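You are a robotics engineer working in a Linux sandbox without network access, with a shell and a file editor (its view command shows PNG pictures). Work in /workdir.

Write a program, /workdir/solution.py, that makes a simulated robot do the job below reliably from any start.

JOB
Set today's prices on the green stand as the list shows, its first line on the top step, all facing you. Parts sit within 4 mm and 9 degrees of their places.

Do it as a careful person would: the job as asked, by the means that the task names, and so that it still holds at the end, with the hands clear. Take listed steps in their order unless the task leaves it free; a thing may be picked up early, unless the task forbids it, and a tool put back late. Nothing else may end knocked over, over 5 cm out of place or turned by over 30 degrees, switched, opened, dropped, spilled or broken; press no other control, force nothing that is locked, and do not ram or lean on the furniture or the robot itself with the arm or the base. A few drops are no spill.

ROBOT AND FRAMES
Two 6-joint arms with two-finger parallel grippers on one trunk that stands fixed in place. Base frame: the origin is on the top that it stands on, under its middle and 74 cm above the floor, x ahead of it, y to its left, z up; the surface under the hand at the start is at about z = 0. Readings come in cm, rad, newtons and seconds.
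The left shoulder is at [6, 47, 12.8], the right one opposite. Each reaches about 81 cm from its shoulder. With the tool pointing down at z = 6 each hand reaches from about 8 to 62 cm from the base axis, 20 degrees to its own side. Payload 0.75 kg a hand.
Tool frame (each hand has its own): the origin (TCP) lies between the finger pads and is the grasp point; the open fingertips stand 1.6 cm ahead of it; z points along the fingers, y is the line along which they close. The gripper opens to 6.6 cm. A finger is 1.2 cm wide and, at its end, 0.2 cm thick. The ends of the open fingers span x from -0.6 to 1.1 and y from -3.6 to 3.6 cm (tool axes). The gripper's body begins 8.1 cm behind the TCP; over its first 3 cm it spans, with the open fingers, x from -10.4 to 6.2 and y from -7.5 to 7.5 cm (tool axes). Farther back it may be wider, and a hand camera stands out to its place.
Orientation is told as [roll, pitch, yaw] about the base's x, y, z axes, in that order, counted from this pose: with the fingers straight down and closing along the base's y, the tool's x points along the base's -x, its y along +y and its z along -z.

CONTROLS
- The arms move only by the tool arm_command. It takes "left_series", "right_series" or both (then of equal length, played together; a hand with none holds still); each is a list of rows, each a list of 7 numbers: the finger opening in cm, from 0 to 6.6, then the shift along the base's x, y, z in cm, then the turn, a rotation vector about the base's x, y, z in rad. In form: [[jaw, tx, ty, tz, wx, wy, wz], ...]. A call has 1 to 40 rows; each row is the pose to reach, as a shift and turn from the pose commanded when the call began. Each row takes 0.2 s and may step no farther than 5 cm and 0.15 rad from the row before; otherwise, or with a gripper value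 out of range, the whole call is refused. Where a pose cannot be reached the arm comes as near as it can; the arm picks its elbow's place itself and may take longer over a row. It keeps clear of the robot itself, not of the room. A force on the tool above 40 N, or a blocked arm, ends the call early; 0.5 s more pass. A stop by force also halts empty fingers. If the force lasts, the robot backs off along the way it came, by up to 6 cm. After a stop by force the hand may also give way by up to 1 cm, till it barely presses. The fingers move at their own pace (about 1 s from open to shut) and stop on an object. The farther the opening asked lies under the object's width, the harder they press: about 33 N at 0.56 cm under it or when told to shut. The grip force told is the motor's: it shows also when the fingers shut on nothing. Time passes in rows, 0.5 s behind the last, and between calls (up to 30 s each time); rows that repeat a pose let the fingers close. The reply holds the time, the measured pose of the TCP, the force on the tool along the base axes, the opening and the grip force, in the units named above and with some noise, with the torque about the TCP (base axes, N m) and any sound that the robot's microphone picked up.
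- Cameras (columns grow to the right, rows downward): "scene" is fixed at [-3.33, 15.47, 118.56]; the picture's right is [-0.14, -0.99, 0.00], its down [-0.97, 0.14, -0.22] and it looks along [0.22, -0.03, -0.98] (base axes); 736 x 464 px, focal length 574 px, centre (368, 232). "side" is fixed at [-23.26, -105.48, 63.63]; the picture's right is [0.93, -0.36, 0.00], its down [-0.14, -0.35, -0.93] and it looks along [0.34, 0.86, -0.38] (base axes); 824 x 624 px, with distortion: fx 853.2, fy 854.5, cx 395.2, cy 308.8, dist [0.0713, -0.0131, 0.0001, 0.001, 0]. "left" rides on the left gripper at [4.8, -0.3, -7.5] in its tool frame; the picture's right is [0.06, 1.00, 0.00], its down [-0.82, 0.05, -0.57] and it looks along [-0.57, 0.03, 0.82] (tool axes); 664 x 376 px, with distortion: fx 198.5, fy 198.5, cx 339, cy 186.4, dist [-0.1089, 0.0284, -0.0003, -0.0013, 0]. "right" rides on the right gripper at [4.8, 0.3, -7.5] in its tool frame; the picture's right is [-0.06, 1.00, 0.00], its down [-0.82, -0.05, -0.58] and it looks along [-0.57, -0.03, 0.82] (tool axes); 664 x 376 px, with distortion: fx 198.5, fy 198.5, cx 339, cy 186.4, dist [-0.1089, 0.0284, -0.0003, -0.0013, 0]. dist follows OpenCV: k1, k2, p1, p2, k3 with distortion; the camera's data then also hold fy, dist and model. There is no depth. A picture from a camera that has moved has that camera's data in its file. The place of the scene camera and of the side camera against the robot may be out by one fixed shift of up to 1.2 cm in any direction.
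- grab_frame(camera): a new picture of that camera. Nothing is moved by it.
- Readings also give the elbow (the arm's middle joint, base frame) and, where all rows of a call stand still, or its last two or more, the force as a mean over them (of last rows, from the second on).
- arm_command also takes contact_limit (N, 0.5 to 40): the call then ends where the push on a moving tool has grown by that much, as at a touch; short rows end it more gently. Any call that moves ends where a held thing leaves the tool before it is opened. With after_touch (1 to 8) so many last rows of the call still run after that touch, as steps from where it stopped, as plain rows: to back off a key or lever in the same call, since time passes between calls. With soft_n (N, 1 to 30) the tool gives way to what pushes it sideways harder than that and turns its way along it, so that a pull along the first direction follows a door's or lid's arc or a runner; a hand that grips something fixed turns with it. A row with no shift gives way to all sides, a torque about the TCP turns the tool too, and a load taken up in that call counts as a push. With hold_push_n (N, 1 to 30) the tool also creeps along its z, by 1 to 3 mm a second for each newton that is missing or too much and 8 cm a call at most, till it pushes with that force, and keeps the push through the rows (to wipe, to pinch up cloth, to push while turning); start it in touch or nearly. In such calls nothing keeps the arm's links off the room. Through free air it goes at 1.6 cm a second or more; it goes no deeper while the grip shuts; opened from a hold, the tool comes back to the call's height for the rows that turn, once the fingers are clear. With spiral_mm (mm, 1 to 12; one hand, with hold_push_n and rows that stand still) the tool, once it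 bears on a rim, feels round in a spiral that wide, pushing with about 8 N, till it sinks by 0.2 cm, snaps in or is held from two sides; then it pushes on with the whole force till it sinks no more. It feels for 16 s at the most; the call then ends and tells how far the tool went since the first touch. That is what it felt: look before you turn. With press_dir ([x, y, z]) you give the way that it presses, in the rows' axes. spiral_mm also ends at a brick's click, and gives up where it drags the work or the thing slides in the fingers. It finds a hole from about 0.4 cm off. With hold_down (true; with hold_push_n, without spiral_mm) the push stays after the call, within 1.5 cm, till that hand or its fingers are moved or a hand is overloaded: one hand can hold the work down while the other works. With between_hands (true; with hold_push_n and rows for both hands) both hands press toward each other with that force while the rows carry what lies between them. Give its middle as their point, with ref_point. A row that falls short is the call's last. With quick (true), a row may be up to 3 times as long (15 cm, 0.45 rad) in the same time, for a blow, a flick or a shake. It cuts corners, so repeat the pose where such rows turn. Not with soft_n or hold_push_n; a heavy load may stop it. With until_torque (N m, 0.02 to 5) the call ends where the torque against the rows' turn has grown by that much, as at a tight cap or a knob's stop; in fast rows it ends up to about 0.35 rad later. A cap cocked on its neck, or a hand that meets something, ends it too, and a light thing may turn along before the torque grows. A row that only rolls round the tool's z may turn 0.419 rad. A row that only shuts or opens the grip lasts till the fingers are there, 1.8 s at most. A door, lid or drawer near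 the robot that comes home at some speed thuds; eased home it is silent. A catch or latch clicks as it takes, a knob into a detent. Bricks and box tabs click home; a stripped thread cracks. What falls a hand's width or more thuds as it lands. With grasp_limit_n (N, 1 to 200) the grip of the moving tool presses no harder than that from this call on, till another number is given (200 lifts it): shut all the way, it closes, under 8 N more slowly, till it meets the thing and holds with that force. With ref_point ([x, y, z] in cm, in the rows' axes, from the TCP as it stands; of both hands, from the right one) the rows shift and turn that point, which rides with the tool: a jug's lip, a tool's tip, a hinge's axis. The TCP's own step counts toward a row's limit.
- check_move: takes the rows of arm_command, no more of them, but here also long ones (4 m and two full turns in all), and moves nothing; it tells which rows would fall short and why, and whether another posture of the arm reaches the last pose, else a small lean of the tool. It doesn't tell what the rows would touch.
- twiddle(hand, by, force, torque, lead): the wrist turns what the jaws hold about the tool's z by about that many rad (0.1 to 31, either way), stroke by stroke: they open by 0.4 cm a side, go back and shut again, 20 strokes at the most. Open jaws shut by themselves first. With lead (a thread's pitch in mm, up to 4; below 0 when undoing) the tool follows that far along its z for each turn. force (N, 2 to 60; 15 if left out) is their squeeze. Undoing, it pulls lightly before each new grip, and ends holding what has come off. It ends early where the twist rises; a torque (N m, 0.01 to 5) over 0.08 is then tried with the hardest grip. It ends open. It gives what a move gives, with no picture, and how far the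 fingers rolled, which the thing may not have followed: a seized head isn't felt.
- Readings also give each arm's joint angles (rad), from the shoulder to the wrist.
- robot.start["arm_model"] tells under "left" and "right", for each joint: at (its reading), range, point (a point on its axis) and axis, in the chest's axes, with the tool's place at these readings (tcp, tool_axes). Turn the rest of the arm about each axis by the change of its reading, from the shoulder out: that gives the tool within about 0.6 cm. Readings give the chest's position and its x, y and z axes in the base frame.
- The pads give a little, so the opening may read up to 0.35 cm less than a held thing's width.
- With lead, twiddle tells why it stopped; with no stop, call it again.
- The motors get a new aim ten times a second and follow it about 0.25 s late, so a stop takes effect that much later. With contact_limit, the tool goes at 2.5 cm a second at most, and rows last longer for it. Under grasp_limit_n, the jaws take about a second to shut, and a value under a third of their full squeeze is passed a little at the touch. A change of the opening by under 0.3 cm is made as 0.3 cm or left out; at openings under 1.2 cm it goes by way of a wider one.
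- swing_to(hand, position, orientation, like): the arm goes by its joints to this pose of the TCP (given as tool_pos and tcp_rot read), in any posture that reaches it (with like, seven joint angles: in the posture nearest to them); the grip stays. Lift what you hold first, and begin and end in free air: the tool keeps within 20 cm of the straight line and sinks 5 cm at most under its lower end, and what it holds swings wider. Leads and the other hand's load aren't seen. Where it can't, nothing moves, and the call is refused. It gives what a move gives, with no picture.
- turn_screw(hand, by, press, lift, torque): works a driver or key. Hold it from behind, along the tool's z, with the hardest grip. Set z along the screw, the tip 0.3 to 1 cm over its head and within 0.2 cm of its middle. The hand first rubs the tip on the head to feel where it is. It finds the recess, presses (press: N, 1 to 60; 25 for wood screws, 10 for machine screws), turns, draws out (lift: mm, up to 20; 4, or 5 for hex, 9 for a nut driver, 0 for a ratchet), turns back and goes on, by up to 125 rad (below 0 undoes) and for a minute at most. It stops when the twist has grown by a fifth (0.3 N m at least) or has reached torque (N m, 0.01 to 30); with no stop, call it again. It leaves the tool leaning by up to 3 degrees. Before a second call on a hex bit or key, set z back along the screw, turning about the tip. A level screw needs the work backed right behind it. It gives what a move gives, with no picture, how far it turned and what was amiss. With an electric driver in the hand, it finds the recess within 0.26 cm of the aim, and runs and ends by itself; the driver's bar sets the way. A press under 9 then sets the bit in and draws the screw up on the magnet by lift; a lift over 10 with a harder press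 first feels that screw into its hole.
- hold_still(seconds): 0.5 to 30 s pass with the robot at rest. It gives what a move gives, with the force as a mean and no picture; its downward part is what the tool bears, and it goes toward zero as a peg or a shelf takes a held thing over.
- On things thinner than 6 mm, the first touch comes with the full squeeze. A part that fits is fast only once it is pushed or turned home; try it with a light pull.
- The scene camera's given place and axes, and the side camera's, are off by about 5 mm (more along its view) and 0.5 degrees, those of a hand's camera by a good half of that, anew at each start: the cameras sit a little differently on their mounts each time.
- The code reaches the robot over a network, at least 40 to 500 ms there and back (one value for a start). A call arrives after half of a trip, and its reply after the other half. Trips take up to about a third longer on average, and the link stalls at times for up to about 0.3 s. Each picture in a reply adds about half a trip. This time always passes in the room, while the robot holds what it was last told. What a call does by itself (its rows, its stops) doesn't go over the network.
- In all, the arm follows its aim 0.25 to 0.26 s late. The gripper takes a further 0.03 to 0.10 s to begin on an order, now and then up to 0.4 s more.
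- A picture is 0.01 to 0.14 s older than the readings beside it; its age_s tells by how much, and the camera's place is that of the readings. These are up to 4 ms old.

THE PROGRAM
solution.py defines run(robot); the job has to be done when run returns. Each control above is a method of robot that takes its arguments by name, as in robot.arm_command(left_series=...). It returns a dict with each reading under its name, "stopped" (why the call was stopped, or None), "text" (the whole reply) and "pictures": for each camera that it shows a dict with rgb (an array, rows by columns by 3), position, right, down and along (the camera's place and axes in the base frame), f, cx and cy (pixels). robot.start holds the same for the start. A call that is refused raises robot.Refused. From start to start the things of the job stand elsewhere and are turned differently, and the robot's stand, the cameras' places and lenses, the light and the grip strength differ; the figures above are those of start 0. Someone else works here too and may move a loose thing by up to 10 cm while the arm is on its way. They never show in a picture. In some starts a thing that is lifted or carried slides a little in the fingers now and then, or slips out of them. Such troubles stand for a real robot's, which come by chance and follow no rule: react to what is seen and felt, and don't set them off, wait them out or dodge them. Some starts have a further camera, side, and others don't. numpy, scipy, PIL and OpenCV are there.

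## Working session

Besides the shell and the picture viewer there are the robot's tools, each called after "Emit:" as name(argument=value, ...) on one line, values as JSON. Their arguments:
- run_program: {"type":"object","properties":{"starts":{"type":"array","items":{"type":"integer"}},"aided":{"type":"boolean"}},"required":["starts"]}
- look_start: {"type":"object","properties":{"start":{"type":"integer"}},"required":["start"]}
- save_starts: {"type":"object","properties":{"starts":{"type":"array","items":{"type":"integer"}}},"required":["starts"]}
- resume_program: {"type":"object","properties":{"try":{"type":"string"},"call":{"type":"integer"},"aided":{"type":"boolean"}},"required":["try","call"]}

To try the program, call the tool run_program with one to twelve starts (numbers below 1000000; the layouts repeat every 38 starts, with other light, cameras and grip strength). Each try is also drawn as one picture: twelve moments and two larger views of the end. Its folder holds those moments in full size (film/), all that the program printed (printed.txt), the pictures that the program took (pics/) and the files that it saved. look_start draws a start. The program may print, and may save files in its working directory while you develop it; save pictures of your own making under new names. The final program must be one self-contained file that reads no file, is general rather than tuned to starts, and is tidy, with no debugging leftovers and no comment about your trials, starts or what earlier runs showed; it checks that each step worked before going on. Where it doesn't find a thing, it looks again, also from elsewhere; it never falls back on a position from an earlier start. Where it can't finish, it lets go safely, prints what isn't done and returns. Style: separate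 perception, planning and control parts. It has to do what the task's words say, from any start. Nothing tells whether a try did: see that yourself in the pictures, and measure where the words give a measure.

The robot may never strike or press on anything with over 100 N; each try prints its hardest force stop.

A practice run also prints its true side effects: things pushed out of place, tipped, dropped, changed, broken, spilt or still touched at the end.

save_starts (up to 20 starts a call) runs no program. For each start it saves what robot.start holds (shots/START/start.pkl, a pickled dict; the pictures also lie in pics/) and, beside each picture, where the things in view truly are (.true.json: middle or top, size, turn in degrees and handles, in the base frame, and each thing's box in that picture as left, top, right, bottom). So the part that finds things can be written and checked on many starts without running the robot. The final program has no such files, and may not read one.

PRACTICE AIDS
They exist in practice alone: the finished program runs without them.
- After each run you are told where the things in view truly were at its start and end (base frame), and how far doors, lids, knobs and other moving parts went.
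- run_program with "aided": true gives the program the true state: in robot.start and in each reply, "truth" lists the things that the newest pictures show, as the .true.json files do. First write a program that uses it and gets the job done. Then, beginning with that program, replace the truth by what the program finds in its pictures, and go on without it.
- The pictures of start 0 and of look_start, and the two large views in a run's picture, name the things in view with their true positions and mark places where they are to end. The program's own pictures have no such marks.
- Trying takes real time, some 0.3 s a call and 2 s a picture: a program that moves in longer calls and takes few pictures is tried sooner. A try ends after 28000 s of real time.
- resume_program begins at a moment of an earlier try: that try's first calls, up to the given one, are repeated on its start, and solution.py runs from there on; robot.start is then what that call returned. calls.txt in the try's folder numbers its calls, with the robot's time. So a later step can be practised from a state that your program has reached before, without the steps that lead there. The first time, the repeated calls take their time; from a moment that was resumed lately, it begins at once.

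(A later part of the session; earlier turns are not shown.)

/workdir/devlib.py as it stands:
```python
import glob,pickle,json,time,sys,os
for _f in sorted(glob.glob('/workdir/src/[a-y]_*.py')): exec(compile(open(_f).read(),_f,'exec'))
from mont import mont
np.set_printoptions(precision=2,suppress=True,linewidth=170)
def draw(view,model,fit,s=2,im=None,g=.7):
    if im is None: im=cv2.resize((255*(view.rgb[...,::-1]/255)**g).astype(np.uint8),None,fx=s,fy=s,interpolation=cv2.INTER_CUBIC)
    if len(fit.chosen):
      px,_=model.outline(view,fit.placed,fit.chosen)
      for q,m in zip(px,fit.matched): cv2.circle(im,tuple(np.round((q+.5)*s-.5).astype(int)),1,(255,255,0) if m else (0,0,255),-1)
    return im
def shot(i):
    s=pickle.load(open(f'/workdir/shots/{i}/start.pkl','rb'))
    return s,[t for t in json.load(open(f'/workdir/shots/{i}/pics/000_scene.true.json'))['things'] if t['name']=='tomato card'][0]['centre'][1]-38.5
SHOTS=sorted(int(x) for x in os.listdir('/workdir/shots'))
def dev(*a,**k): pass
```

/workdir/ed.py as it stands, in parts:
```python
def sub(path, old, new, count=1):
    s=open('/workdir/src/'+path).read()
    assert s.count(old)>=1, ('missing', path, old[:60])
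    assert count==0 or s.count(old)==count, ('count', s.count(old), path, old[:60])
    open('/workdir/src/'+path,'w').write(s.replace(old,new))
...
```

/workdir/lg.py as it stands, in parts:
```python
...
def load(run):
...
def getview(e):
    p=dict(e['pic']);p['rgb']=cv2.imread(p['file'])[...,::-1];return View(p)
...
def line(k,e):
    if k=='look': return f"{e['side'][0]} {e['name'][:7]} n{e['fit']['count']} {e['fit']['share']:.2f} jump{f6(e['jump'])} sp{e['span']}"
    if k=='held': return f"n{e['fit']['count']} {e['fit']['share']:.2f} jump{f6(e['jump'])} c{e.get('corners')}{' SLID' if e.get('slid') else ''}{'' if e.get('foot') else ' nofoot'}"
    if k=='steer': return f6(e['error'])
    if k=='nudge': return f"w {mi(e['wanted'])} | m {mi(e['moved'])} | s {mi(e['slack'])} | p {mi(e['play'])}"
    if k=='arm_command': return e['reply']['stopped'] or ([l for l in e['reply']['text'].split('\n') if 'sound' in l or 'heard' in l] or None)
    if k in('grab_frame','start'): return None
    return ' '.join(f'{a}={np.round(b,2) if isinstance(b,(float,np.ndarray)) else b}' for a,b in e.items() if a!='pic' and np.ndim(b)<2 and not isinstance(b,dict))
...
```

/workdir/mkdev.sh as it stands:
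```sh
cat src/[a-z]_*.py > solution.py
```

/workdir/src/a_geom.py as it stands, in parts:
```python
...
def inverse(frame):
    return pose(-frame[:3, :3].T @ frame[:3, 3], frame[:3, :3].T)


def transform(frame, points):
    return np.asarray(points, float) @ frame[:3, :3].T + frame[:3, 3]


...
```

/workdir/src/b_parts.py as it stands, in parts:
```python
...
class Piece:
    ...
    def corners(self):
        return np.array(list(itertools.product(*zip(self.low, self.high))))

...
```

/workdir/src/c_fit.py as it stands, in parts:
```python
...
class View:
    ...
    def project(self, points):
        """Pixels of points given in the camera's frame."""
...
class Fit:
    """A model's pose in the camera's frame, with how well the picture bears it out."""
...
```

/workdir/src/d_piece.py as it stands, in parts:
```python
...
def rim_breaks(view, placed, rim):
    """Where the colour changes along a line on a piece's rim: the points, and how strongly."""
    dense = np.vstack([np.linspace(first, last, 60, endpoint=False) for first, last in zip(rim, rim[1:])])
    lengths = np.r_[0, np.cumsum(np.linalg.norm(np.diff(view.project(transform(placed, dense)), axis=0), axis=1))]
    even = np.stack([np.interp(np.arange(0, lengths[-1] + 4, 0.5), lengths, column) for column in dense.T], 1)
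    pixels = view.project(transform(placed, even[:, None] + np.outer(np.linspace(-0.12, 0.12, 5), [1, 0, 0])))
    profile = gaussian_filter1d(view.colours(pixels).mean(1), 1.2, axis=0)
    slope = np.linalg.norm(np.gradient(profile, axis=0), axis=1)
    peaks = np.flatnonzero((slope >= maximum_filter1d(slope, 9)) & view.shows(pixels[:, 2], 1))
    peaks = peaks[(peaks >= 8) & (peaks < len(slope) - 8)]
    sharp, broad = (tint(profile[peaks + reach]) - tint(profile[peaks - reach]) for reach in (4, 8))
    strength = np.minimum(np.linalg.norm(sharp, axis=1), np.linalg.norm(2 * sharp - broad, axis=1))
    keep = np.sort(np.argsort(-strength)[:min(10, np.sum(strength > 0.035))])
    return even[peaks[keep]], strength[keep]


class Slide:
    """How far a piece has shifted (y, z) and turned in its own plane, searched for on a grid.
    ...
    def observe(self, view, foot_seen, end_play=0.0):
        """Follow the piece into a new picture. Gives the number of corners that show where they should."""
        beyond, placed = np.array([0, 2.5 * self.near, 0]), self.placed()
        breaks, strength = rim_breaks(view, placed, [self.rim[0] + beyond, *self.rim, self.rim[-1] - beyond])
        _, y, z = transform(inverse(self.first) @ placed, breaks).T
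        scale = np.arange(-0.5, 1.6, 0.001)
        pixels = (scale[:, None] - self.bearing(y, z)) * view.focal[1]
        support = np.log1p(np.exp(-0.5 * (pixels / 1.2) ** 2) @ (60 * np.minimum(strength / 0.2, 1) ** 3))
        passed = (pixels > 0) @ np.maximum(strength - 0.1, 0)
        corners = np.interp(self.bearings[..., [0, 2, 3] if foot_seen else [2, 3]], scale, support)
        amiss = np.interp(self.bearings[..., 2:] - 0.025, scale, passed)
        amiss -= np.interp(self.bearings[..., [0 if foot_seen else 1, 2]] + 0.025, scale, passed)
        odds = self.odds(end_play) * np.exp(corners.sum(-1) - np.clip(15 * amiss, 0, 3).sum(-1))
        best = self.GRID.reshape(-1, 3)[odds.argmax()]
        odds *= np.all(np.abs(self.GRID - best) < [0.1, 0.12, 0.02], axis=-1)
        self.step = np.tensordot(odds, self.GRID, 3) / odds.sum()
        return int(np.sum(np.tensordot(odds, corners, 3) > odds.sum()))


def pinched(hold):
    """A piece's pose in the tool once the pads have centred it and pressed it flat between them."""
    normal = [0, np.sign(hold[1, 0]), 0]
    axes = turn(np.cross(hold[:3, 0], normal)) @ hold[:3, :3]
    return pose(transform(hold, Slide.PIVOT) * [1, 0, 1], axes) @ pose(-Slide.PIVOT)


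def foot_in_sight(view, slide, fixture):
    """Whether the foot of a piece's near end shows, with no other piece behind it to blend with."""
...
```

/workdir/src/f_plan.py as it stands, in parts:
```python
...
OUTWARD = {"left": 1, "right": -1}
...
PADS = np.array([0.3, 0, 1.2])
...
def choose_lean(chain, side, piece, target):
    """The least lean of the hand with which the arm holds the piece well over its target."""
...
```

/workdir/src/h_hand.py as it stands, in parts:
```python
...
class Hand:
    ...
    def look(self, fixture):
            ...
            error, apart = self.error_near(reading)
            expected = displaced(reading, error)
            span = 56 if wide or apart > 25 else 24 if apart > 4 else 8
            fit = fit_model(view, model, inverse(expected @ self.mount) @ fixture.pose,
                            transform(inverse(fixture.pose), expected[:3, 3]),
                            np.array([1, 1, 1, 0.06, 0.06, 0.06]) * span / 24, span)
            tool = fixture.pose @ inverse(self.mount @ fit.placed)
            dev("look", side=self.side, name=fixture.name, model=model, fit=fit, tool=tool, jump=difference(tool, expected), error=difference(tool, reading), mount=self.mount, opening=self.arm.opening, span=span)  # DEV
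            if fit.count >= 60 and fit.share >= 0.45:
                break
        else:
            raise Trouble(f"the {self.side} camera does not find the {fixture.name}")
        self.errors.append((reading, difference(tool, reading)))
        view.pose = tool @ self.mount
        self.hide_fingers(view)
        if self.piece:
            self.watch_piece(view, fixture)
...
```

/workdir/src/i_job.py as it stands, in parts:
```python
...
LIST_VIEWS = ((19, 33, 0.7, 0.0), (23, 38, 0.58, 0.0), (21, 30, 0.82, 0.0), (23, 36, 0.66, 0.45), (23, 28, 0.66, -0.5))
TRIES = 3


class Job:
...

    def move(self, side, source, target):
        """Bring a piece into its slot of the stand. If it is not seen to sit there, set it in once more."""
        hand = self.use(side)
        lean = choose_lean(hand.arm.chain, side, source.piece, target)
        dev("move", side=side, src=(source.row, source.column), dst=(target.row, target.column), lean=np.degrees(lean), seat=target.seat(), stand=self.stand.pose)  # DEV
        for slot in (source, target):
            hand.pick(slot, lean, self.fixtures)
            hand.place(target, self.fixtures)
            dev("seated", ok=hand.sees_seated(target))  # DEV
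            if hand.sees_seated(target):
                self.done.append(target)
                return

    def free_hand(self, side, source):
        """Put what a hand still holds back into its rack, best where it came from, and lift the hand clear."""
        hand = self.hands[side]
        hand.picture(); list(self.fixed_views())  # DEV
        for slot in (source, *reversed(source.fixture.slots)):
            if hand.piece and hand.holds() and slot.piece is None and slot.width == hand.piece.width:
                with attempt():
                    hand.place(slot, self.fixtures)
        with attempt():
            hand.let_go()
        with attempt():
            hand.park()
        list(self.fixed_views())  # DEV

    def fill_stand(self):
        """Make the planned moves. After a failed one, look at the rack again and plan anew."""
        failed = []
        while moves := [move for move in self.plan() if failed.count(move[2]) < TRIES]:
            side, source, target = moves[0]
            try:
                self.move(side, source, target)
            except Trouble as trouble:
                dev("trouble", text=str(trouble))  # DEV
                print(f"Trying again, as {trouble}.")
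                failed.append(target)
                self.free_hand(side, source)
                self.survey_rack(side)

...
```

```bash
cd /workdir && cat > crop.py <<'E'
"""crop.py RUN i... : crop round the held piece with the estimated corners"""
from lg import *
L=load(sys.argv[1]);ims=[]
for i in map(int,sys.argv[2:]):
    e=L[i][1];lk=next(x for k,x in L[i::-1] if k=='look');mv=next(x for k,x in L[i::-1] if k=='move');cam=lk['tool']@lk['mount']
    w=8 if mv['dst'][1]==0 else 4;o=OUTWARD[mv['side']]
    v=getview(e);im=draw(v,None,Fit(None),3);px=v.project(transform(inverse(cam)@e['at'],[[0,o*w/2,0],[0,o*w/2,6],[0,-o*w/2,6]]))
    for p in (px+.5)*3: cv2.line(im,(int(p[0])+30,int(p[1])),(int(p[0])+60,int(p[1])),(0,255,255),1)
    c=int(px[1,0]*3);ims.append(im[:810,c-150:c+150])
cv2.imwrite('v/a.png',np.hstack(ims))
E
python crop.py 011_start1 69 74 80 87 93
```

```text
Traceback (most recent call last):
  File "/workdir/crop.py", line 7, in <module>
    v=getview(e);im=draw(v,None,Fit(None),3);px=v.project(transform(inverse(cam)@e['at'],[[0,o*w/2,0],[0,o*w/2,6],[0,-o*w/2,6]]))
                                                                                 ~^^^^^^
KeyError: 'at'
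```

View /workdir/v/a.png

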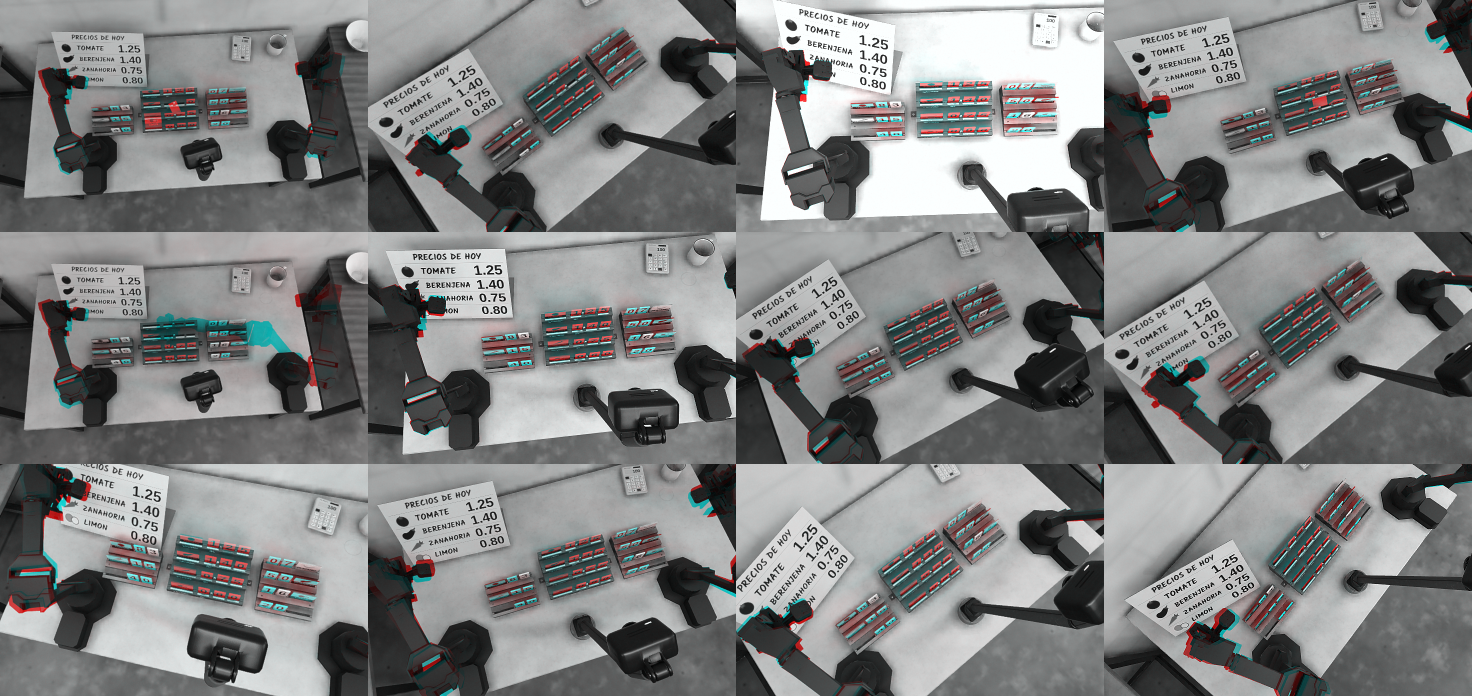

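```bash
cd /workdir && python crop.py 011_start1 74 80 87 93 115
```

```text
(no output)
```

View /workdir/v/a.png

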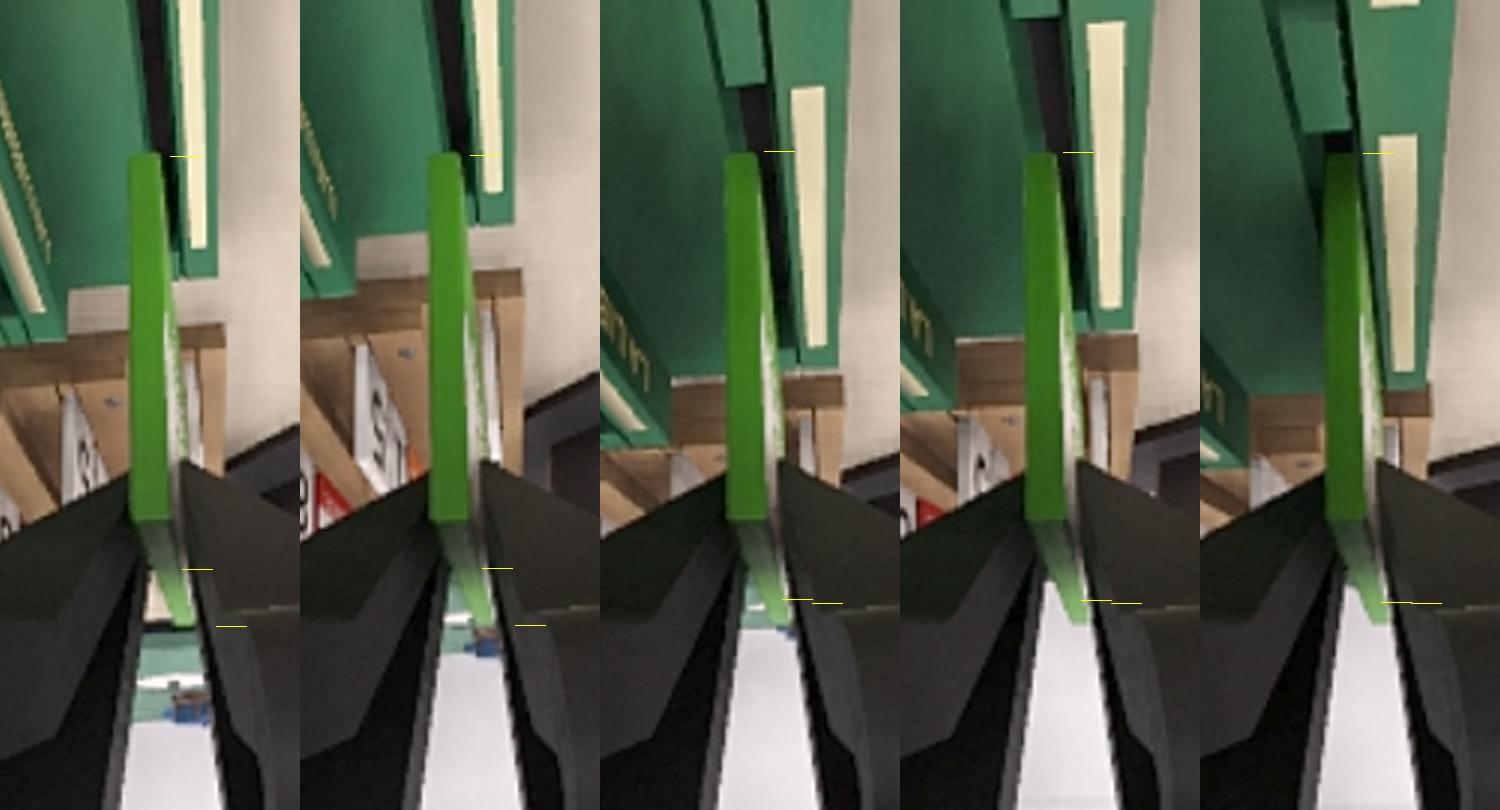

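```bash
cd /workdir && python mkheld.py 005 006 007 010 011 && cat > t30.py <<'E'
from lg import *
D=pickle.load(open('v/held.pkl','rb'))
for m in D:
    if not m['key'].startswith(sys.argv[1]): continue
    print(m['key'])
    hold=pinched(m['mount']@m['H']);H=inverse(m['mount'])@hold;p=transform(inverse(hold),PADS)[1]
    S=Slide(m['piece'],H,OUTWARD[m['side']],p);ims=[]
    for n,(i,pic,cam,fx,*t) in enumerate([m['ref'],*m['frames'][:int(sys.argv[2])]]):
        v=getview(dict(pic=pic));v.pose=cam;foot=n>0 and foot_in_sight(v,S,fx)
        beyond, placed = np.array([0, 2.5 * S.near, 0]), S.placed()
        b,s=rim_breaks(v,placed,[S.rim[0]+beyond,*S.rim,S.rim[-1]-beyond])
        px=v.project(transform(placed,b));im=draw(v,None,Fit(None),3)
        print(i,' '.join('%d:%.2f'%(3*a[1],c) for a,c in zip(px,s)))
        for a in (px+.5)*3: cv2.circle(im,(int(a[0]),int(a[1])),2,(0,0,255),-1)
        c=S.observe(v,foot,0 if n else .1);px=(v.project(transform(S.placed(),S.rim))+.5)*3
        print('   ->',S.step.round(3),px[:,1].round())
        for a in px: cv2.line(im,(int(a[0])+30,int(a[1])),(int(a[0])+60,int(a[1])),(0,255,255),1)
        c=int(px[2,0]);ims.append(im[:810,c-120:c+120])
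    cv2.imwrite('v/a.png',np.hstack(ims));break
E
python t30.py 011_start1:68 4
```

```text
403 3415
011_start1:68 r00 L36
68 30:0.06 45:0.22 54:0.07 154:0.08 200:0.83 222:0.13 525:0.38 541:0.07 599:0.04 655:0.34
   -> [0.01 0.03 0.  ] [171. 276. 527. 651.]
73 73:0.04 152:0.50 518:0.29 554:0.04 568:0.18 587:0.07 623:0.74 632:0.53 646:0.27
   -> [ 0.02 -0.3  -0.05] [154. 265. 519. 630.]
79 102:0.04 152:0.50 517:0.28 546:0.05 572:0.06 625:0.41 636:0.57
   -> [ 0.03 -0.31 -0.05] [154. 264. 519. 630.]
86 85:0.44 129:0.04 152:0.47 239:0.04 518:0.33 546:0.08 572:0.06 610:0.10 629:0.30 639:0.09
   -> [ 0.03 -0.3  -0.05] [155. 265. 519. 631.]
92 15:0.47 128:0.06 151:0.43 502:0.04 518:0.23 545:0.05 568:0.06 624:0.31
   -> [ 0.02 -0.31 -0.05] [154. 264. 518. 630.]
```

View /workdir/v/a.png

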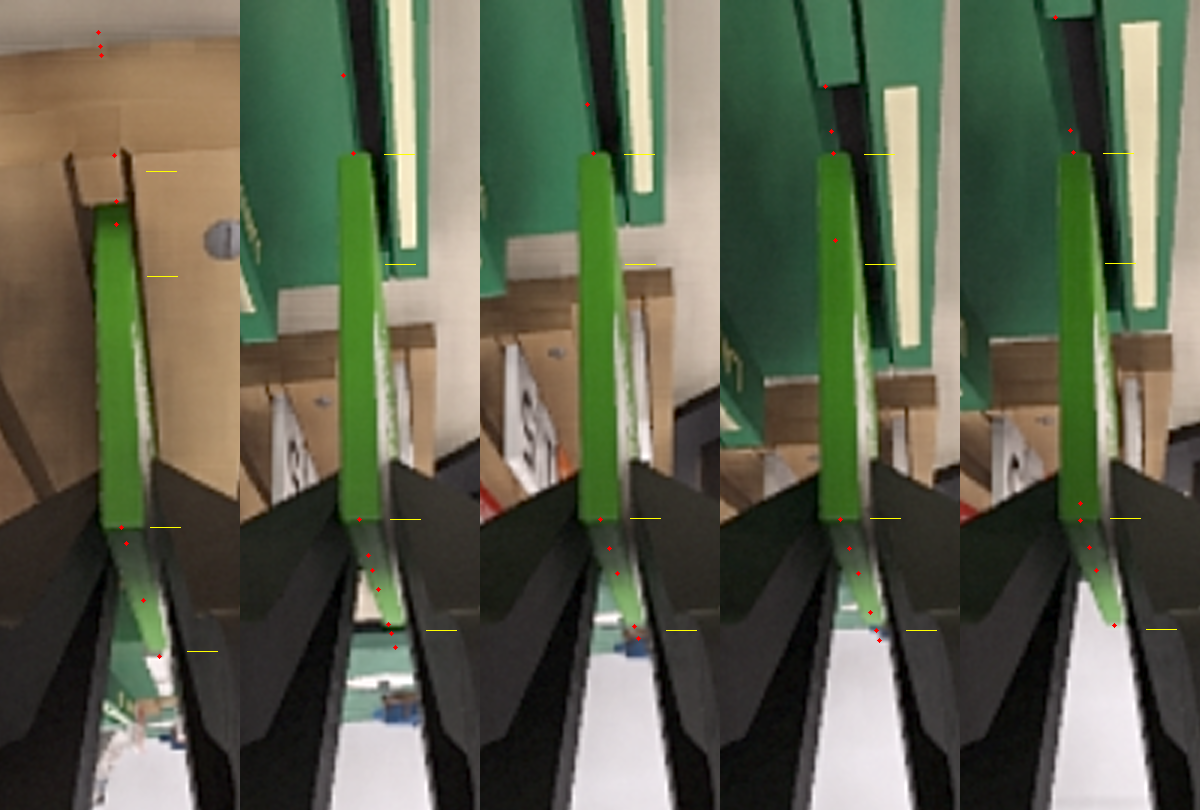

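```bash
cd /workdir && sed -n 1,75p src/c_fit.py; sed -e 's/v.pose=cam;foot/v.pose=cam;[v.hide(transform(inverse(m["mount"]),finger_points(h,.5,sg)),2) for sg in(-1,1) for h in FINGER_HULLS];foot/' t30.py > t31.py; python t31.py 011_start1:68 3
```

```text
# =============================================================================
# Perception: cameras, and fitting a model's edges to a picture
# =============================================================================

def tint(colours):
    """Colours on a scale where a change of hue counts more than one of brightness."""
    logs = np.log(np.asarray(colours, np.float32) + 15)
    return logs - 0.65 / 3 * (logs[..., :1] + logs[..., 1:2] + logs[..., 2:])


class View:
    """A picture with its lens and the camera pose that the robot reports."""

    def __init__(self, picture):
        self.rgb = np.asarray(picture["rgb"], np.float32)
        self.height, self.width = self.rgb.shape[:2]
        self.focal = np.array([picture["f"], picture.get("fy", picture["f"])], float)
        self.centre = np.array([picture["cx"], picture["cy"]], float)
        self.dist = np.array(picture.get("dist", np.zeros(5)), float)
        axes = np.column_stack([picture["right"], picture["down"], picture["along"]])
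        self.pose = pose(picture["position"], turn(turn_vector(axes)))
        self.hidden = np.zeros((self.height, self.width), np.uint8)

    def straightened(self):
        """The same view through a lens without distortion."""
        lens = np.array([[self.focal[0], 0, self.centre[0]], [0, self.focal[1], self.centre[1]], [0, 0, 1]])
        view = copy.copy(self)
        view.rgb, view.dist = cv2.undistort(self.rgb, lens, self.dist), np.zeros(5)
        return view

    def project(self, points):
        """Pixels of points given in the camera's frame."""
        depth = np.maximum(points[..., 2], 0.3)
        x, y = points[..., 0] / depth, points[..., 1] / depth
        k1, k2, p1, p2, k3 = self.dist
        r2 = np.minimum(x * x + y * y, 4.0)
        gain = 1 + r2 * (k1 + r2 * (k2 + r2 * k3))
        u = x * gain + 2 * p1 * x * y + p2 * (r2 + 2 * x * x)
        v = y * gain + 2 * p2 * x * y + p1 * (r2 + 2 * y * y)
        return np.stack([u, v], -1) * self.focal + self.centre

    def rays(self, pixels):
        """Directions (z = 1) through pixels, in the camera's frame."""
        pixels = np.asarray(pixels, float)
        rays = np.ones(pixels.shape[:-1] + (3,))
        rays[..., :2] = (pixels - self.centre) / self.focal
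        for _ in range(8):
            rays[..., :2] += 0.9 * (pixels - self.project(rays)) / self.focal
        return rays

    def shows(self, pixels, margin=3):
        u, v = pixels[..., 0], pixels[..., 1]
        inside = (u > margin) & (u < self.width - 1 - margin) & (v > margin) & (v < self.height - 1 - margin)
        columns = np.clip(u, 0, self.width - 1).astype(int)
        rows = np.clip(v, 0, self.height - 1).astype(int)
        return inside & (self.hidden[rows, columns] == 0)

    def colours(self, pixels, image=None):
        """Colours at a two-dimensional array of pixels."""
        grid = np.clip(pixels, -1e4, 1e4).astype(np.float32)
        return cv2.remap(self.rgb if image is None else image, grid, None, cv2.INTER_LINEAR,
                         borderMode=cv2.BORDER_REPLICATE)

    def median_colour(self, points):
        """The colour at points given in the camera's frame; None if too few are in sight."""
        pixels = self.project(points)
        pixels = pixels[self.shows(pixels)]
        return np.median(self.colours(pixels[None])[0], axis=0) if len(pixels) >= 8 else None

    def hide(self, points, margin):
        """Leave out what lies behind the convex body with these corners (camera frame)."""
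        share = np.linspace(0, 1, 5)[:, None, None, None]
        dense = (points[None, :, None] * share + points[None, None, :] * (1 - share)).reshape(-1, 3)
        hull = cv2.convexHull(np.clip(self.project(dense), -3000, 3000).astype(np.int32))
011_start1:68 r00 L36
68 30:0.06 45:0.22 54:0.07 105:0.04 154:0.08 200:0.83 222:0.13 599:0.04
   -> [-0. -0. -0.] [169. 274. 525. 649.]
73 73:0.04 151:0.44 568:0.16 587:0.07 623:0.73 632:0.54 645:0.20
   -> [-0.05 -0.06 -0.14] [157. 287. 569. 626.]
79 101:0.04 152:0.50 584:0.04 607:0.04
   -> [-0.07 -0.06 -0.14] [156. 285. 568. 626.]
86 84:0.31 130:0.05 151:0.43 599:0.11 612:0.06
   -> [-0.04 -0.18 -0.25] [152. 301. 599. 604.]
```

```bash
cd /workdir && sed -n 75,244p src/c_fit.py
```

```text
        hull = cv2.convexHull(np.clip(self.project(dense), -3000, 3000).astype(np.int32))
        cv2.fillConvexPoly(self.hidden, hull, 1)
        cv2.polylines(self.hidden, [hull], True, 1, 2 * margin + 1)


class Model:
    """Coloured boxes in one frame: (low corner, high corner, top colour, side colour, trust)."""

    def __init__(self, boxes, spacing=0.4):
        self.low, self.high, self.top, self.side, self.trust = (
            np.array(column, float) for column in zip(*boxes))
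        shares, tangents, owners = [], [], []
        for index, size in enumerate(self.high - self.low):
            if self.trust[index] == 0:
                continue
            flat = size[2] < 0.1
            for axis, a, b in itertools.product(range(3), (0, 1), (0, 1)):
                if flat and (axis == 2 or b == 0):
                    continue
                count = max(2, int(round(size[axis] / spacing)))
                margin = min(0.18 / size[axis], 0.4)
                share = np.tile(np.insert([float(a), float(b)], axis, 0.0), (count, 1))
                share[:, axis] = np.linspace(margin, 1 - margin, count)
                shares.append(share)
                tangents.append(np.tile(np.eye(3)[axis], (count, 1)))
                owners.append(np.full(count, index))
        self.shares, self.tangents, self.owners = map(np.concatenate, (shares, tangents, owners))
        self.points = self.low[self.owners] + self.shares * (self.high - self.low)[self.owners]

    def cast(self, origin, directions):
        """Distance to the first box on each ray (inf for none), its colour and its index."""
        scales = 1 / np.where(np.abs(directions) < 1e-9, 1e-9, directions).astype(np.float32)
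        entry, leave = -np.inf, np.inf
        for scale, low, high in zip(scales.T, np.float32(self.low - origin).T, np.float32(self.high - origin).T):
            a, b = np.outer(scale, low), np.outer(scale, high)
            crossing = np.minimum(a, b)
            entry, leave = np.maximum(entry, crossing), np.minimum(leave, np.maximum(a, b))
        entry[(entry > leave) | (entry < 0)] = np.inf
        ray, box = np.arange(len(directions)), entry.argmin(1)
        on_top = crossing[ray, box] == entry[ray, box]
        return entry[ray, box], np.where(on_top[:, None], self.top[box], self.side[box]), box

    def edges(self, view, placed):
        """Indices of the edge points in sight, and the step of colour expected across each."""
        points = transform(placed, self.points)
        chosen = np.flatnonzero((points[:, 2] > 1) & view.shows(view.project(points)))
        eye = inverse(placed)[:3, 3]
        sight = self.points[chosen] - eye
        chosen = chosen[self.cast(eye, unit(sight))[0] > np.linalg.norm(sight, axis=1) - 0.06]
        pixels, normals = self.outline(view, placed, chosen)
        sides = []
        for offset in (-1.0, 1.0):
            rays = view.rays(pixels + offset * normals)
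            distance, colour, _ = self.cast(eye, rays @ placed[:3, :3])
            sides.append(np.where(np.isinf(distance)[:, None], TABLE, colour))
        step = tint(sides[1]) - tint(sides[0])
        clear = np.linalg.norm(step, axis=1) > 0.24
        return chosen[clear], step[clear]

    def outline(self, view, placed, chosen):
        """Pixels of edge points and the edges' normals in the picture."""
        points = transform(placed, self.points[chosen])
        pixels = view.project(points)
        along = unit(view.project(points + 0.02 * self.tangents[chosen] @ placed[:3, :3].T) - pixels)
        return pixels, along[:, ::-1] * [-1, 1]


class Fit:
    """A model's pose in the camera's frame, with how well the picture bears it out."""

    def __init__(self, placed, chosen=(), matched=(), covariance=None):
        self.placed = placed
        self.chosen, self.matched = np.asarray(chosen, int), np.asarray(matched, bool)
        self.count = int(self.matched.sum())
        self.share = self.count / max(len(self.chosen), 1)
        self.covariance = np.eye(6) if covariance is None else covariance


def find_edges(view, pixels, normals, steps, reach):
    """Offsets along each normal of the three best steps of the expected colour, with their weights."""
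    offsets = np.arange(-reach - 1.5, reach + 1.6, 0.5)
    line = pixels[:, None] + offsets[None, :, None] * normals[:, None]
    along = (normals[:, ::-1] * [-1, 1])[:, None]
    profile = sum(view.colours(line + side * along) for side in (-0.8, 0.0, 0.8)) / 3
    slope = np.linalg.norm(profile[:, 4:] + profile[:, 3:-1] - profile[:, 1:-3] - profile[:, :-4], axis=2)
    tints = tint(profile)
    change = tints[:, 6:] - tints[:, :-6]
    strength = np.einsum("nsc,nc->ns", change, unit(steps))
    before, here, after = slope[:, :-2], slope[:, 1:-1], slope[:, 2:]
    peak = (here > before) & (here >= after) & (here > 10)
    strength = np.where(peak & (strength > np.maximum(0.55 * np.linalg.norm(change, axis=2), 0.06)), strength, 0)
    exact = offsets[3:-3] + 0.25 * (after - before) / np.maximum(2 * here - before - after, 1e-3)
    best = np.argsort(-strength, axis=1)[:, :3]
    strength = np.take_along_axis(strength, best, 1)
    weight = np.minimum(strength / 0.25, 1) * strength / (strength[:, :1] + 1e-6)
    return np.where(weight > 0, np.take_along_axis(exact, best, 1), 0), weight


def swing_candidates(view, model, placed, span, keep):
    """The turns of the camera, up to span pixels, that lay most model edges on picture edges."""
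    chosen, steps = model.edges(view, placed)
    if len(chosen) < 10:
        return [placed]
    stride = max(1, len(chosen) // 250)
    chosen, steps = chosen[::stride], unit(steps[::stride])
    smooth = tint(cv2.GaussianBlur(view.rgb, (0, 0), 1.3))
    grid = np.arange(-span, span + 1, 2.0)
    shifts = np.stack(np.meshgrid(grid, grid), -1).reshape(-1, 2)
    middle = unit(transform(placed, model.points[chosen]).mean(0))
    found = []
    for roll in np.arange(-2, 3) * min(0.035, span / 500):
        rolled = pose(axes=turn(roll * middle)) @ placed
        pixels, normals = model.outline(view, rolled, chosen)
        spots = pixels[:, None] + shifts
        change = (view.colours(spots + 1.5 * normals[:, None], smooth)
                  - view.colours(spots - 1.5 * normals[:, None], smooth))
        score = np.clip(np.einsum("nsc,nc->ns", change, steps), -0.05, 0.25).mean(0)
        table = score.reshape(len(grid), -1).astype(np.float32)
        for index in np.flatnonzero(table >= cv2.dilate(table, np.ones((5, 5)))):
            found.append((score[index], shifts[index], rolled))
    found.sort(key=lambda item: -item[0])
    taken, poses = [], []
    for _, shift, rolled in found:
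        if len(poses) < keep and all(np.linalg.norm(shift - other) > 5 for other in taken):
            taken.append(shift)
            aim = unit(view.rays(view.project(middle) + shift))
            poses.append(pose(axes=turn(np.cross(middle, aim))) @ rolled)
    return poses


def refine(view, model, placed, prior, pivot, spread, reaches=(7, 4, 2.5)):
    """Move a model's pose till its edges lie on the picture's.

    The pose may leave the prior by about spread: three shifts of the model point pivot and
    three turns, in the model's axes.
    """
    stiffness = np.diag(1 / np.asarray(spread, float) ** 2)
    about = pose(pivot)
    for reach in reaches:
        chosen, steps = model.edges(view, placed)
        if len(chosen) < 6:
            return Fit(placed)
        pixels, normals = model.outline(view, placed, chosen)
        offsets, weights = find_edges(view, pixels, normals, steps, reach)
        weights = weights * model.trust[model.owners[chosen], None]
        arms, index = model.points[chosen] - pivot, np.arange(len(chosen))
        for width in np.geomspace(0.7 * reach, max(0.2 * reach, 0.6), 5):
            points = transform(placed, model.points[chosen])
            now = view.project(points)
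            gaps = offsets - np.sum((now - pixels) * normals, 1)[:, None]
            pulls = weights / (1 + (gaps / width) ** 2) ** 2
            best = pulls.argmax(1)
            gap, pull = gaps[index, best], pulls[index, best]
            slopes = np.stack([np.sum((view.project(points + 0.01 * axis) - now) * normals, 1) / 0.01
                               for axis in placed[:3, :3].T], 1)
            jacobian = np.hstack([slopes, np.cross(arms, slopes)])
            weighted = jacobian.T * pull / max(width, 0.8) ** 2
            away = difference(inverse(prior @ about) @ placed @ about, np.eye(4))
            covariance = np.linalg.inv(weighted @ jacobian + stiffness)
            step = covariance @ (weighted @ gap - stiffness @ away)
            placed = placed @ about @ pose(step[:3], turn(step[3:])) @ inverse(about)
    return Fit(placed, chosen, (np.abs(gap) < 0.9) & (pull > 0), covariance)


def fit_model(view, model, prior, pivot, spread, span):
    """The best fit of a model that lies up to span pixels from where it is expected."""
    starts = [prior] + swing_candidates(view, model, prior, span, keep=3)
    fits = [refine(view, model, start, prior, pivot, spread) for start in starts]
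    return max(fits, key=lambda fit: fit.count * fit.share)
```

```bash
cd /workdir && sed -e 's/v.pose=cam;foot/v.pose=cam;[v.hide(transform(inverse(m["mount"]),finger_points(h,.5,sg)),2) for sg in(-1,1) for h in FINGER_HULLS];foot/' t25.py > t25m.py; (python t25m.py real 3 6 1.2 v > o1.txt &  python t25.py real 3 6 1.2 v > o2.txt; wait); tail -1 o1.txt; cut -c1-170 o2.txt
```

```text
['real', '3', '6', '1.2'] bad 8 of 387 [ 0.01 -0.03 -0.08] [0.08 0.07 2.07] 0.051
007_start31:907 r12 L6  16 0(0.01 0.02 -1 c31) 2(0.03 -0.07 -6 c21) 3(-0.27 -0.10 -0 c10) 4(-0.31 -0.20 -15 c10) 5(-0.45 0.15 -6 c31)
007_start31:1750 l22 L33  16 0(-0.03 0.04 -1 c31) 5(-0.06 -0.05 -3 c31) 8(0.22 -0.96 -15 c21) 11(0.05 -0.92 -15 c20) 13(-0.02 -0.86 -12 c10)
007_start31:2091 l21 L21  15 0(0.13 0.01 -0 c31) 6(-0.04 -0.01 0 c20) 10(-0.06 0.06 7 c10) 11(-0.17 0.10 11 c10) 12(-0.08 0.08 8 c10)
['real', '3', '6', '1.2'] bad 3 of 387 [ 0.01 -0.04 -0.01] [0.07 0.07 1.56] 0.051
```

```bash
cd /workdir && python - <<'E'
from ed import *
sub('c_fit','''    def shows(self, pixels, margin=3):
        u, v = pixels[..., 0], pixels[..., 1]
        inside = (u > margin) & (u < self.width - 1 - margin) & (v > margin) & (v < self.height - 1 - margin)
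        columns = np.clip(u, 0, self.width - 1).astype(int)
        rows = np.clip(v, 0, self.height - 1).astype(int)
        return inside & (self.hidden[rows, columns] == 0)
''','''    def covers(self, pixels, margin):
        return np.all((pixels > margin) & (pixels < np.array([self.width, self.height]) - 1 - margin), axis=-1)

    def shows(self, pixels, margin=3):
        columns = np.clip(pixels[..., 0], 0, self.width - 1).astype(int)
        rows = np.clip(pixels[..., 1], 0, self.height - 1).astype(int)
        return self.covers(pixels, margin) & (self.hidden[rows, columns] == 0)
''')
sub('d_piece','view.shows(pixels[:, 2], 1)','view.covers(pixels[:, 2], 1)')
sub('d_piece','''        amiss = np.interp(self.bearings[..., 2:]''','''        corners[..., -1] *= (self.bearings[..., 3] - self.bearings[..., 2]) * view.focal[1] > 4
        amiss = np.interp(self.bearings[..., 2:]''')
E
cat ed.py; sh mkdev.sh; python t25.py real 3 6 1.2; python lg.py 011_start23 1307 1400 look steer trouble move
```

```text
def sub(path, old, new, count=1):
    s=open('/workdir/src/'+path).read()
    assert s.count(old)>=1, ('missing', path, old[:60])
    assert count==0 or s.count(old)==count, ('count', s.count(old), path, old[:60])
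    open('/workdir/src/'+path,'w').write(s.replace(old,new))
def between(path, first, last, new):
    s=open('/workdir/src/'+path).read();a=s.index(first);b=len(s) if last is None else s.index(last,a)
    open('/workdir/src/'+path,'w').write(s[:a]+new+s[b:])
['real', '3', '6', '1.2'] bad 3 of 387 [ 0.01 -0.04 -0.01] [0.07 0.07 1.56] 0.052
1307 move side=left src=(1, 0) dst=(3, 3) lean=18.0
1310 look l left ra n162 0.88 jump[ 0.57 -0.10  0.30 | -0.8  -0.7   0.5] sp24
1313 steer [-1.15  0.06 -3.38 |  0.5   1.1  -0.5]
1317 look l left ra n149 0.83 jump[ 0.04  0.02 -0.04 |  0.2   0.0   0.5] sp8
1318 steer [ 0.20 -0.04  0.16 |  0.3   0.3  -0.6]
1319 steer [ 0.20 -0.04 -3.24 |  0.3   0.3  -0.6]
1323 look l left ra n144 0.93 jump[ 0.09  0.06 -0.02 |  0.2  -0.3   0.5] sp8
1324 steer [-0.17 -0.22 -0.02 | -0.5  -0.0  -0.9]
1328 look l left ra n140 0.90 jump[-0.01  0.01 -0.01 | -0.0  -0.0  -0.1] sp8
1333 look l green s n110 0.89 jump[ 0.06  0.14  0.28 | -0.4  -0.2  -0.5] sp24
1335 steer [-0.21 -0.09  0.06 |  0.0   0.0   0.4]
1336 steer [-0.21 -0.09 -5.24 |  0.0   0.0   0.4]
1340 look l green s n87 0.82 jump[ 0.11 -0.05 -0.08 |  0.1   0.2   0.6] sp24
1342 steer [-0.13 -0.03  0.13 | -0.4  -0.1  -0.5]
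1343 steer [-0.13 -0.03 -3.07 | -0.4  -0.1  -0.5]
1348 look l green s n72 0.80 jump[-0.00 -0.00  0.00 |  0.0  -0.0   0.1] sp8
1350 steer [ 0.15 -0.03 -2.10 | -0.6  -0.0  -0.5]
1355 look l green s n79 0.81 jump[ 0.01 -0.00  0.00 |  0.1   0.0   0.2] sp8
1357 steer [ 0.05  0.04 -1.80 | -0.5   0.3  -0.2]
1362 look l green s n71 0.81 jump[-0.01  0.00 -0.02 | -0.1  -0.0  -0.0] sp8
1364 steer [-0.01 -0.03 -1.28 | -0.4   0.5  -0.2]
1369 look l green s n71 0.80 jump[ 0.04 -0.02 -0.01 |  0.2   0.1   0.2] sp8
1371 steer [ 0.05  0.10 -0.86 |  0.1  -0.1  -0.4]
1376 look l green s n56 0.79 jump[-0.01 -0.01  0.04 | -0.1  -0.1  -0.0] sp8
1378 look l green s n56 0.79 jump[-0.02 -0.01  0.05 | -0.2  -0.1  -0.0] sp56
1379 trouble text=the left camera does not find the green stand
1385 look l left ra n131 0.87 jump[-0.18  0.05  0.04 | -0.2   0.0  -1.4] sp24
1387 steer [-0.13  0.37 -1.24 |  1.4   0.5   0.7]
1388 steer [-0.13  0.37 -12.44 |  1.4   0.5   0.7]
1392 look l left ra n130 0.82 jump[-0.06  0.02 -0.02 | -0.2  -0.0  -0.1] sp8
1394 steer [ 0.11 -0.43 -0.33 |  2.0   5.1  -2.5]
1398 look l left ra n116 0.84 jump[-0.01 -0.02 -0.01 |  0.0  -0.2   0.2] sp8Traceback (most recent call last):
  File "<stdin>", line 2, in <module>
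  File "/workdir/ed.py", line 2, in sub
    s=open('/workdir/src/'+path).read()
      ~~~~^^^^^^^^^^^^^^^^^^^^^^
FileNotFoundError: [Errno 2] No such file or directory: '/workdir/src/c_fit'
```

```bash
cd /workdir && python - <<'E'
from ed import *
sub('c_fit.py','''    def shows(self, pixels, margin=3):
        u, v = pixels[..., 0], pixels[..., 1]
        inside = (u > margin) & (u < self.width - 1 - margin) & (v > margin) & (v < self.height - 1 - margin)
        columns = np.clip(u, 0, self.width - 1).astype(int)
        rows = np.clip(v, 0, self.height - 1).astype(int)
        return inside & (self.hidden[rows, columns] == 0)
''','''    def covers(self, pixels, margin):
        return np.all((pixels > margin) & (pixels < np.array([self.width, self.height]) - 1 - margin), axis=-1)

    def shows(self, pixels, margin=3):
        columns = np.clip(pixels[..., 0], 0, self.width - 1).astype(int)
        rows = np.clip(pixels[..., 1], 0, self.height - 1).astype(int)
        return self.covers(pixels, margin) & (self.hidden[rows, columns] == 0)
''')
sub('d_piece.py','view.shows(pixels[:, 2], 1)','view.covers(pixels[:, 2], 1)')
sub('d_piece.py','''        amiss = np.interp(self.bearings[..., 2:]''','''        corners[..., -1] *= (self.bearings[..., 3] - self.bearings[..., 2]) * view.focal[1] > 4
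        amiss = np.interp(self.bearings[..., 2:]''')
E
sh mkdev.sh; python t25.py real 3 6 1.2 &
python lg.py 011_start23 pic 1340 1376; cat > cnt.py <<'E'
from lg import *
for r in sys.argv[1:]:
  for d in sorted(glob.glob(f'/workdir/runs/{r}*')):
    L=load(os.path.basename(d));R={};mv=None
    for k,e in L:
        if k=='move': mv=e
        if k=='look' and mv:
            key=mv['side'][0]+('%d%d'%mv['dst'] if e['name'][0]=='g' else 'R%d%d'%mv['src']);R[key]=min(R.get(key,999),e['fit']['count'])
    print(os.path.basename(d),sorted(R.items(),key=lambda a:a[1])[:4])
E
python cnt.py 007 010 011; wait
```

```text
007_start1 [('l33', 93), ('lR11', 93), ('l31', 98), ('lR00', 114)]
007_start20 [('lR10', 63), ('lR00', 77), ('lR11', 82), ('l31', 85)]
007_start24 [('rR00', 79), ('lR10', 84), ('lR01', 90), ('l31', 91)]
007_start31 [('lR01', 65), ('rR30', 86), ('lR00', 94), ('lR10', 95)]
010_start1 [('lR00', 105), ('rR01', 115), ('lR21', 123), ('rR21', 124)]
010_start11 [('lR10', 72), ('lR01', 85), ('l31', 85), ('rR00', 92)]
010_start16 []
010_start2 [('lR10', 73), ('l31', 83), ('lR00', 92), ('rR00', 97)]
010_start20 [('lR10', 66), ('lR21', 74), ('rR10', 79), ('l31', 82)]
010_start3 [('lR10', 80), ('l31', 96), ('lR00', 100), ('lR21', 105)]
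010_start31 [('lR21', 84), ('r31', 86), ('rR01', 92), ('lR10', 94)]
010_start4 [('lR10', 78), ('lR00', 90), ('l31', 95), ('rR00', 102)]
010_start5 [('lR10', 67), ('lR01', 85), ('lR00', 91), ('rR10', 91)]
010_start6 []
010_start7 [('lR10', 85), ('l31', 98), ('lR00', 106), ('rR01', 109)]
010_start8 []
011_start1 [('l33', 70), ('lR00', 103), ('rR12', 107), ('l31', 109)]
011_start10 [('lR10', 71), ('l31', 90), ('lR00', 95), ('rR10', 109)]
011_start12 [('lR10', 73), ('rR10', 90), ('l31', 91), ('rR00', 97)]
011_start13 [('rR00', 75), ('lR10', 88), ('l31', 92), ('r32', 96)]
011_start14 [('lR10', 84), ('l31', 85), ('lR01', 87), ('lR00', 100)]
011_start15 [('lR10', 81), ('rR00', 89), ('rR10', 96), ('lR01', 99)]
011_start16 [('lR10', 84), ('lR00', 87), ('l30', 92), ('l31', 95)]
011_start23 [('l33', 56), ('lR00', 93), ('l31', 96), ('r32', 99)]
011_start6 [('lR10', 77), ('rR00', 94), ('lR00', 97), ('l31', 99)]
011_start7 [('lR10', 76), ('l31', 93), ('lR01', 111), ('rR10', 112)]
011_start8 [('rR00', 68), ('lR10', 78), ('l31', 86), ('rR10', 95)]
011_start9 [('lR10', 70), ('lR01', 73), ('l31', 97), ('lR00', 102)]
['real', '3', '6', '1.2'] bad 3 of 387 [ 0.01 -0.04 -0.01] [0.07 0.07 1.56] 0.052
```

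View /workdir/v/a.png

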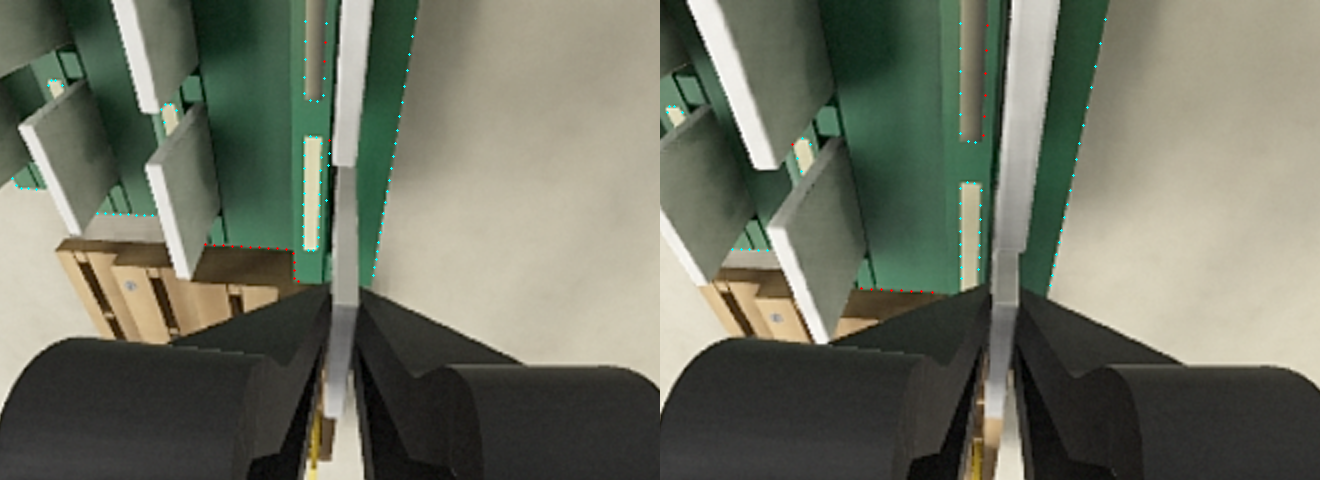

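```bash
cd /workdir && python - <<'E'
from ed import *
sub('h_hand.py','if fit.count >= 60 and fit.share >= 0.45:','if fit.count >= 26 + span / 2 and fit.share >= 0.45:')
sub('i_job.py','TRIES = 3\n','EXTRA_LEANS = (0.0, 0.07, -0.05)\n')
sub('i_job.py','def move(self, side, source, target):','def move(self, side, source, target, extra_lean):')
sub('i_job.py','lean = choose_lean(hand.arm.chain, side, source.piece, target)','lean = choose_lean(hand.arm.chain, side, source.piece, target) + extra_lean')
sub('i_job.py','failed.count(move[2]) < TRIES]','failed.count(move[2]) < len(EXTRA_LEANS)]')
sub('i_job.py','self.move(side, source, target)','self.move(side, source, target, EXTRA_LEANS[failed.count(target)])')
sub('i_job.py','After a failed one, look at the rack again and plan anew.','After a failed one, look at the rack again, plan anew and lean the hand otherwise.')
sub('i_job.py','for slot in (source, *reversed(source.fixture.slots)):','for slot in dict.fromkeys((source, *reversed(source.fixture.slots))):')
E
sh mkdev.sh; python -c "import solution"
```

```text
(no output)
```

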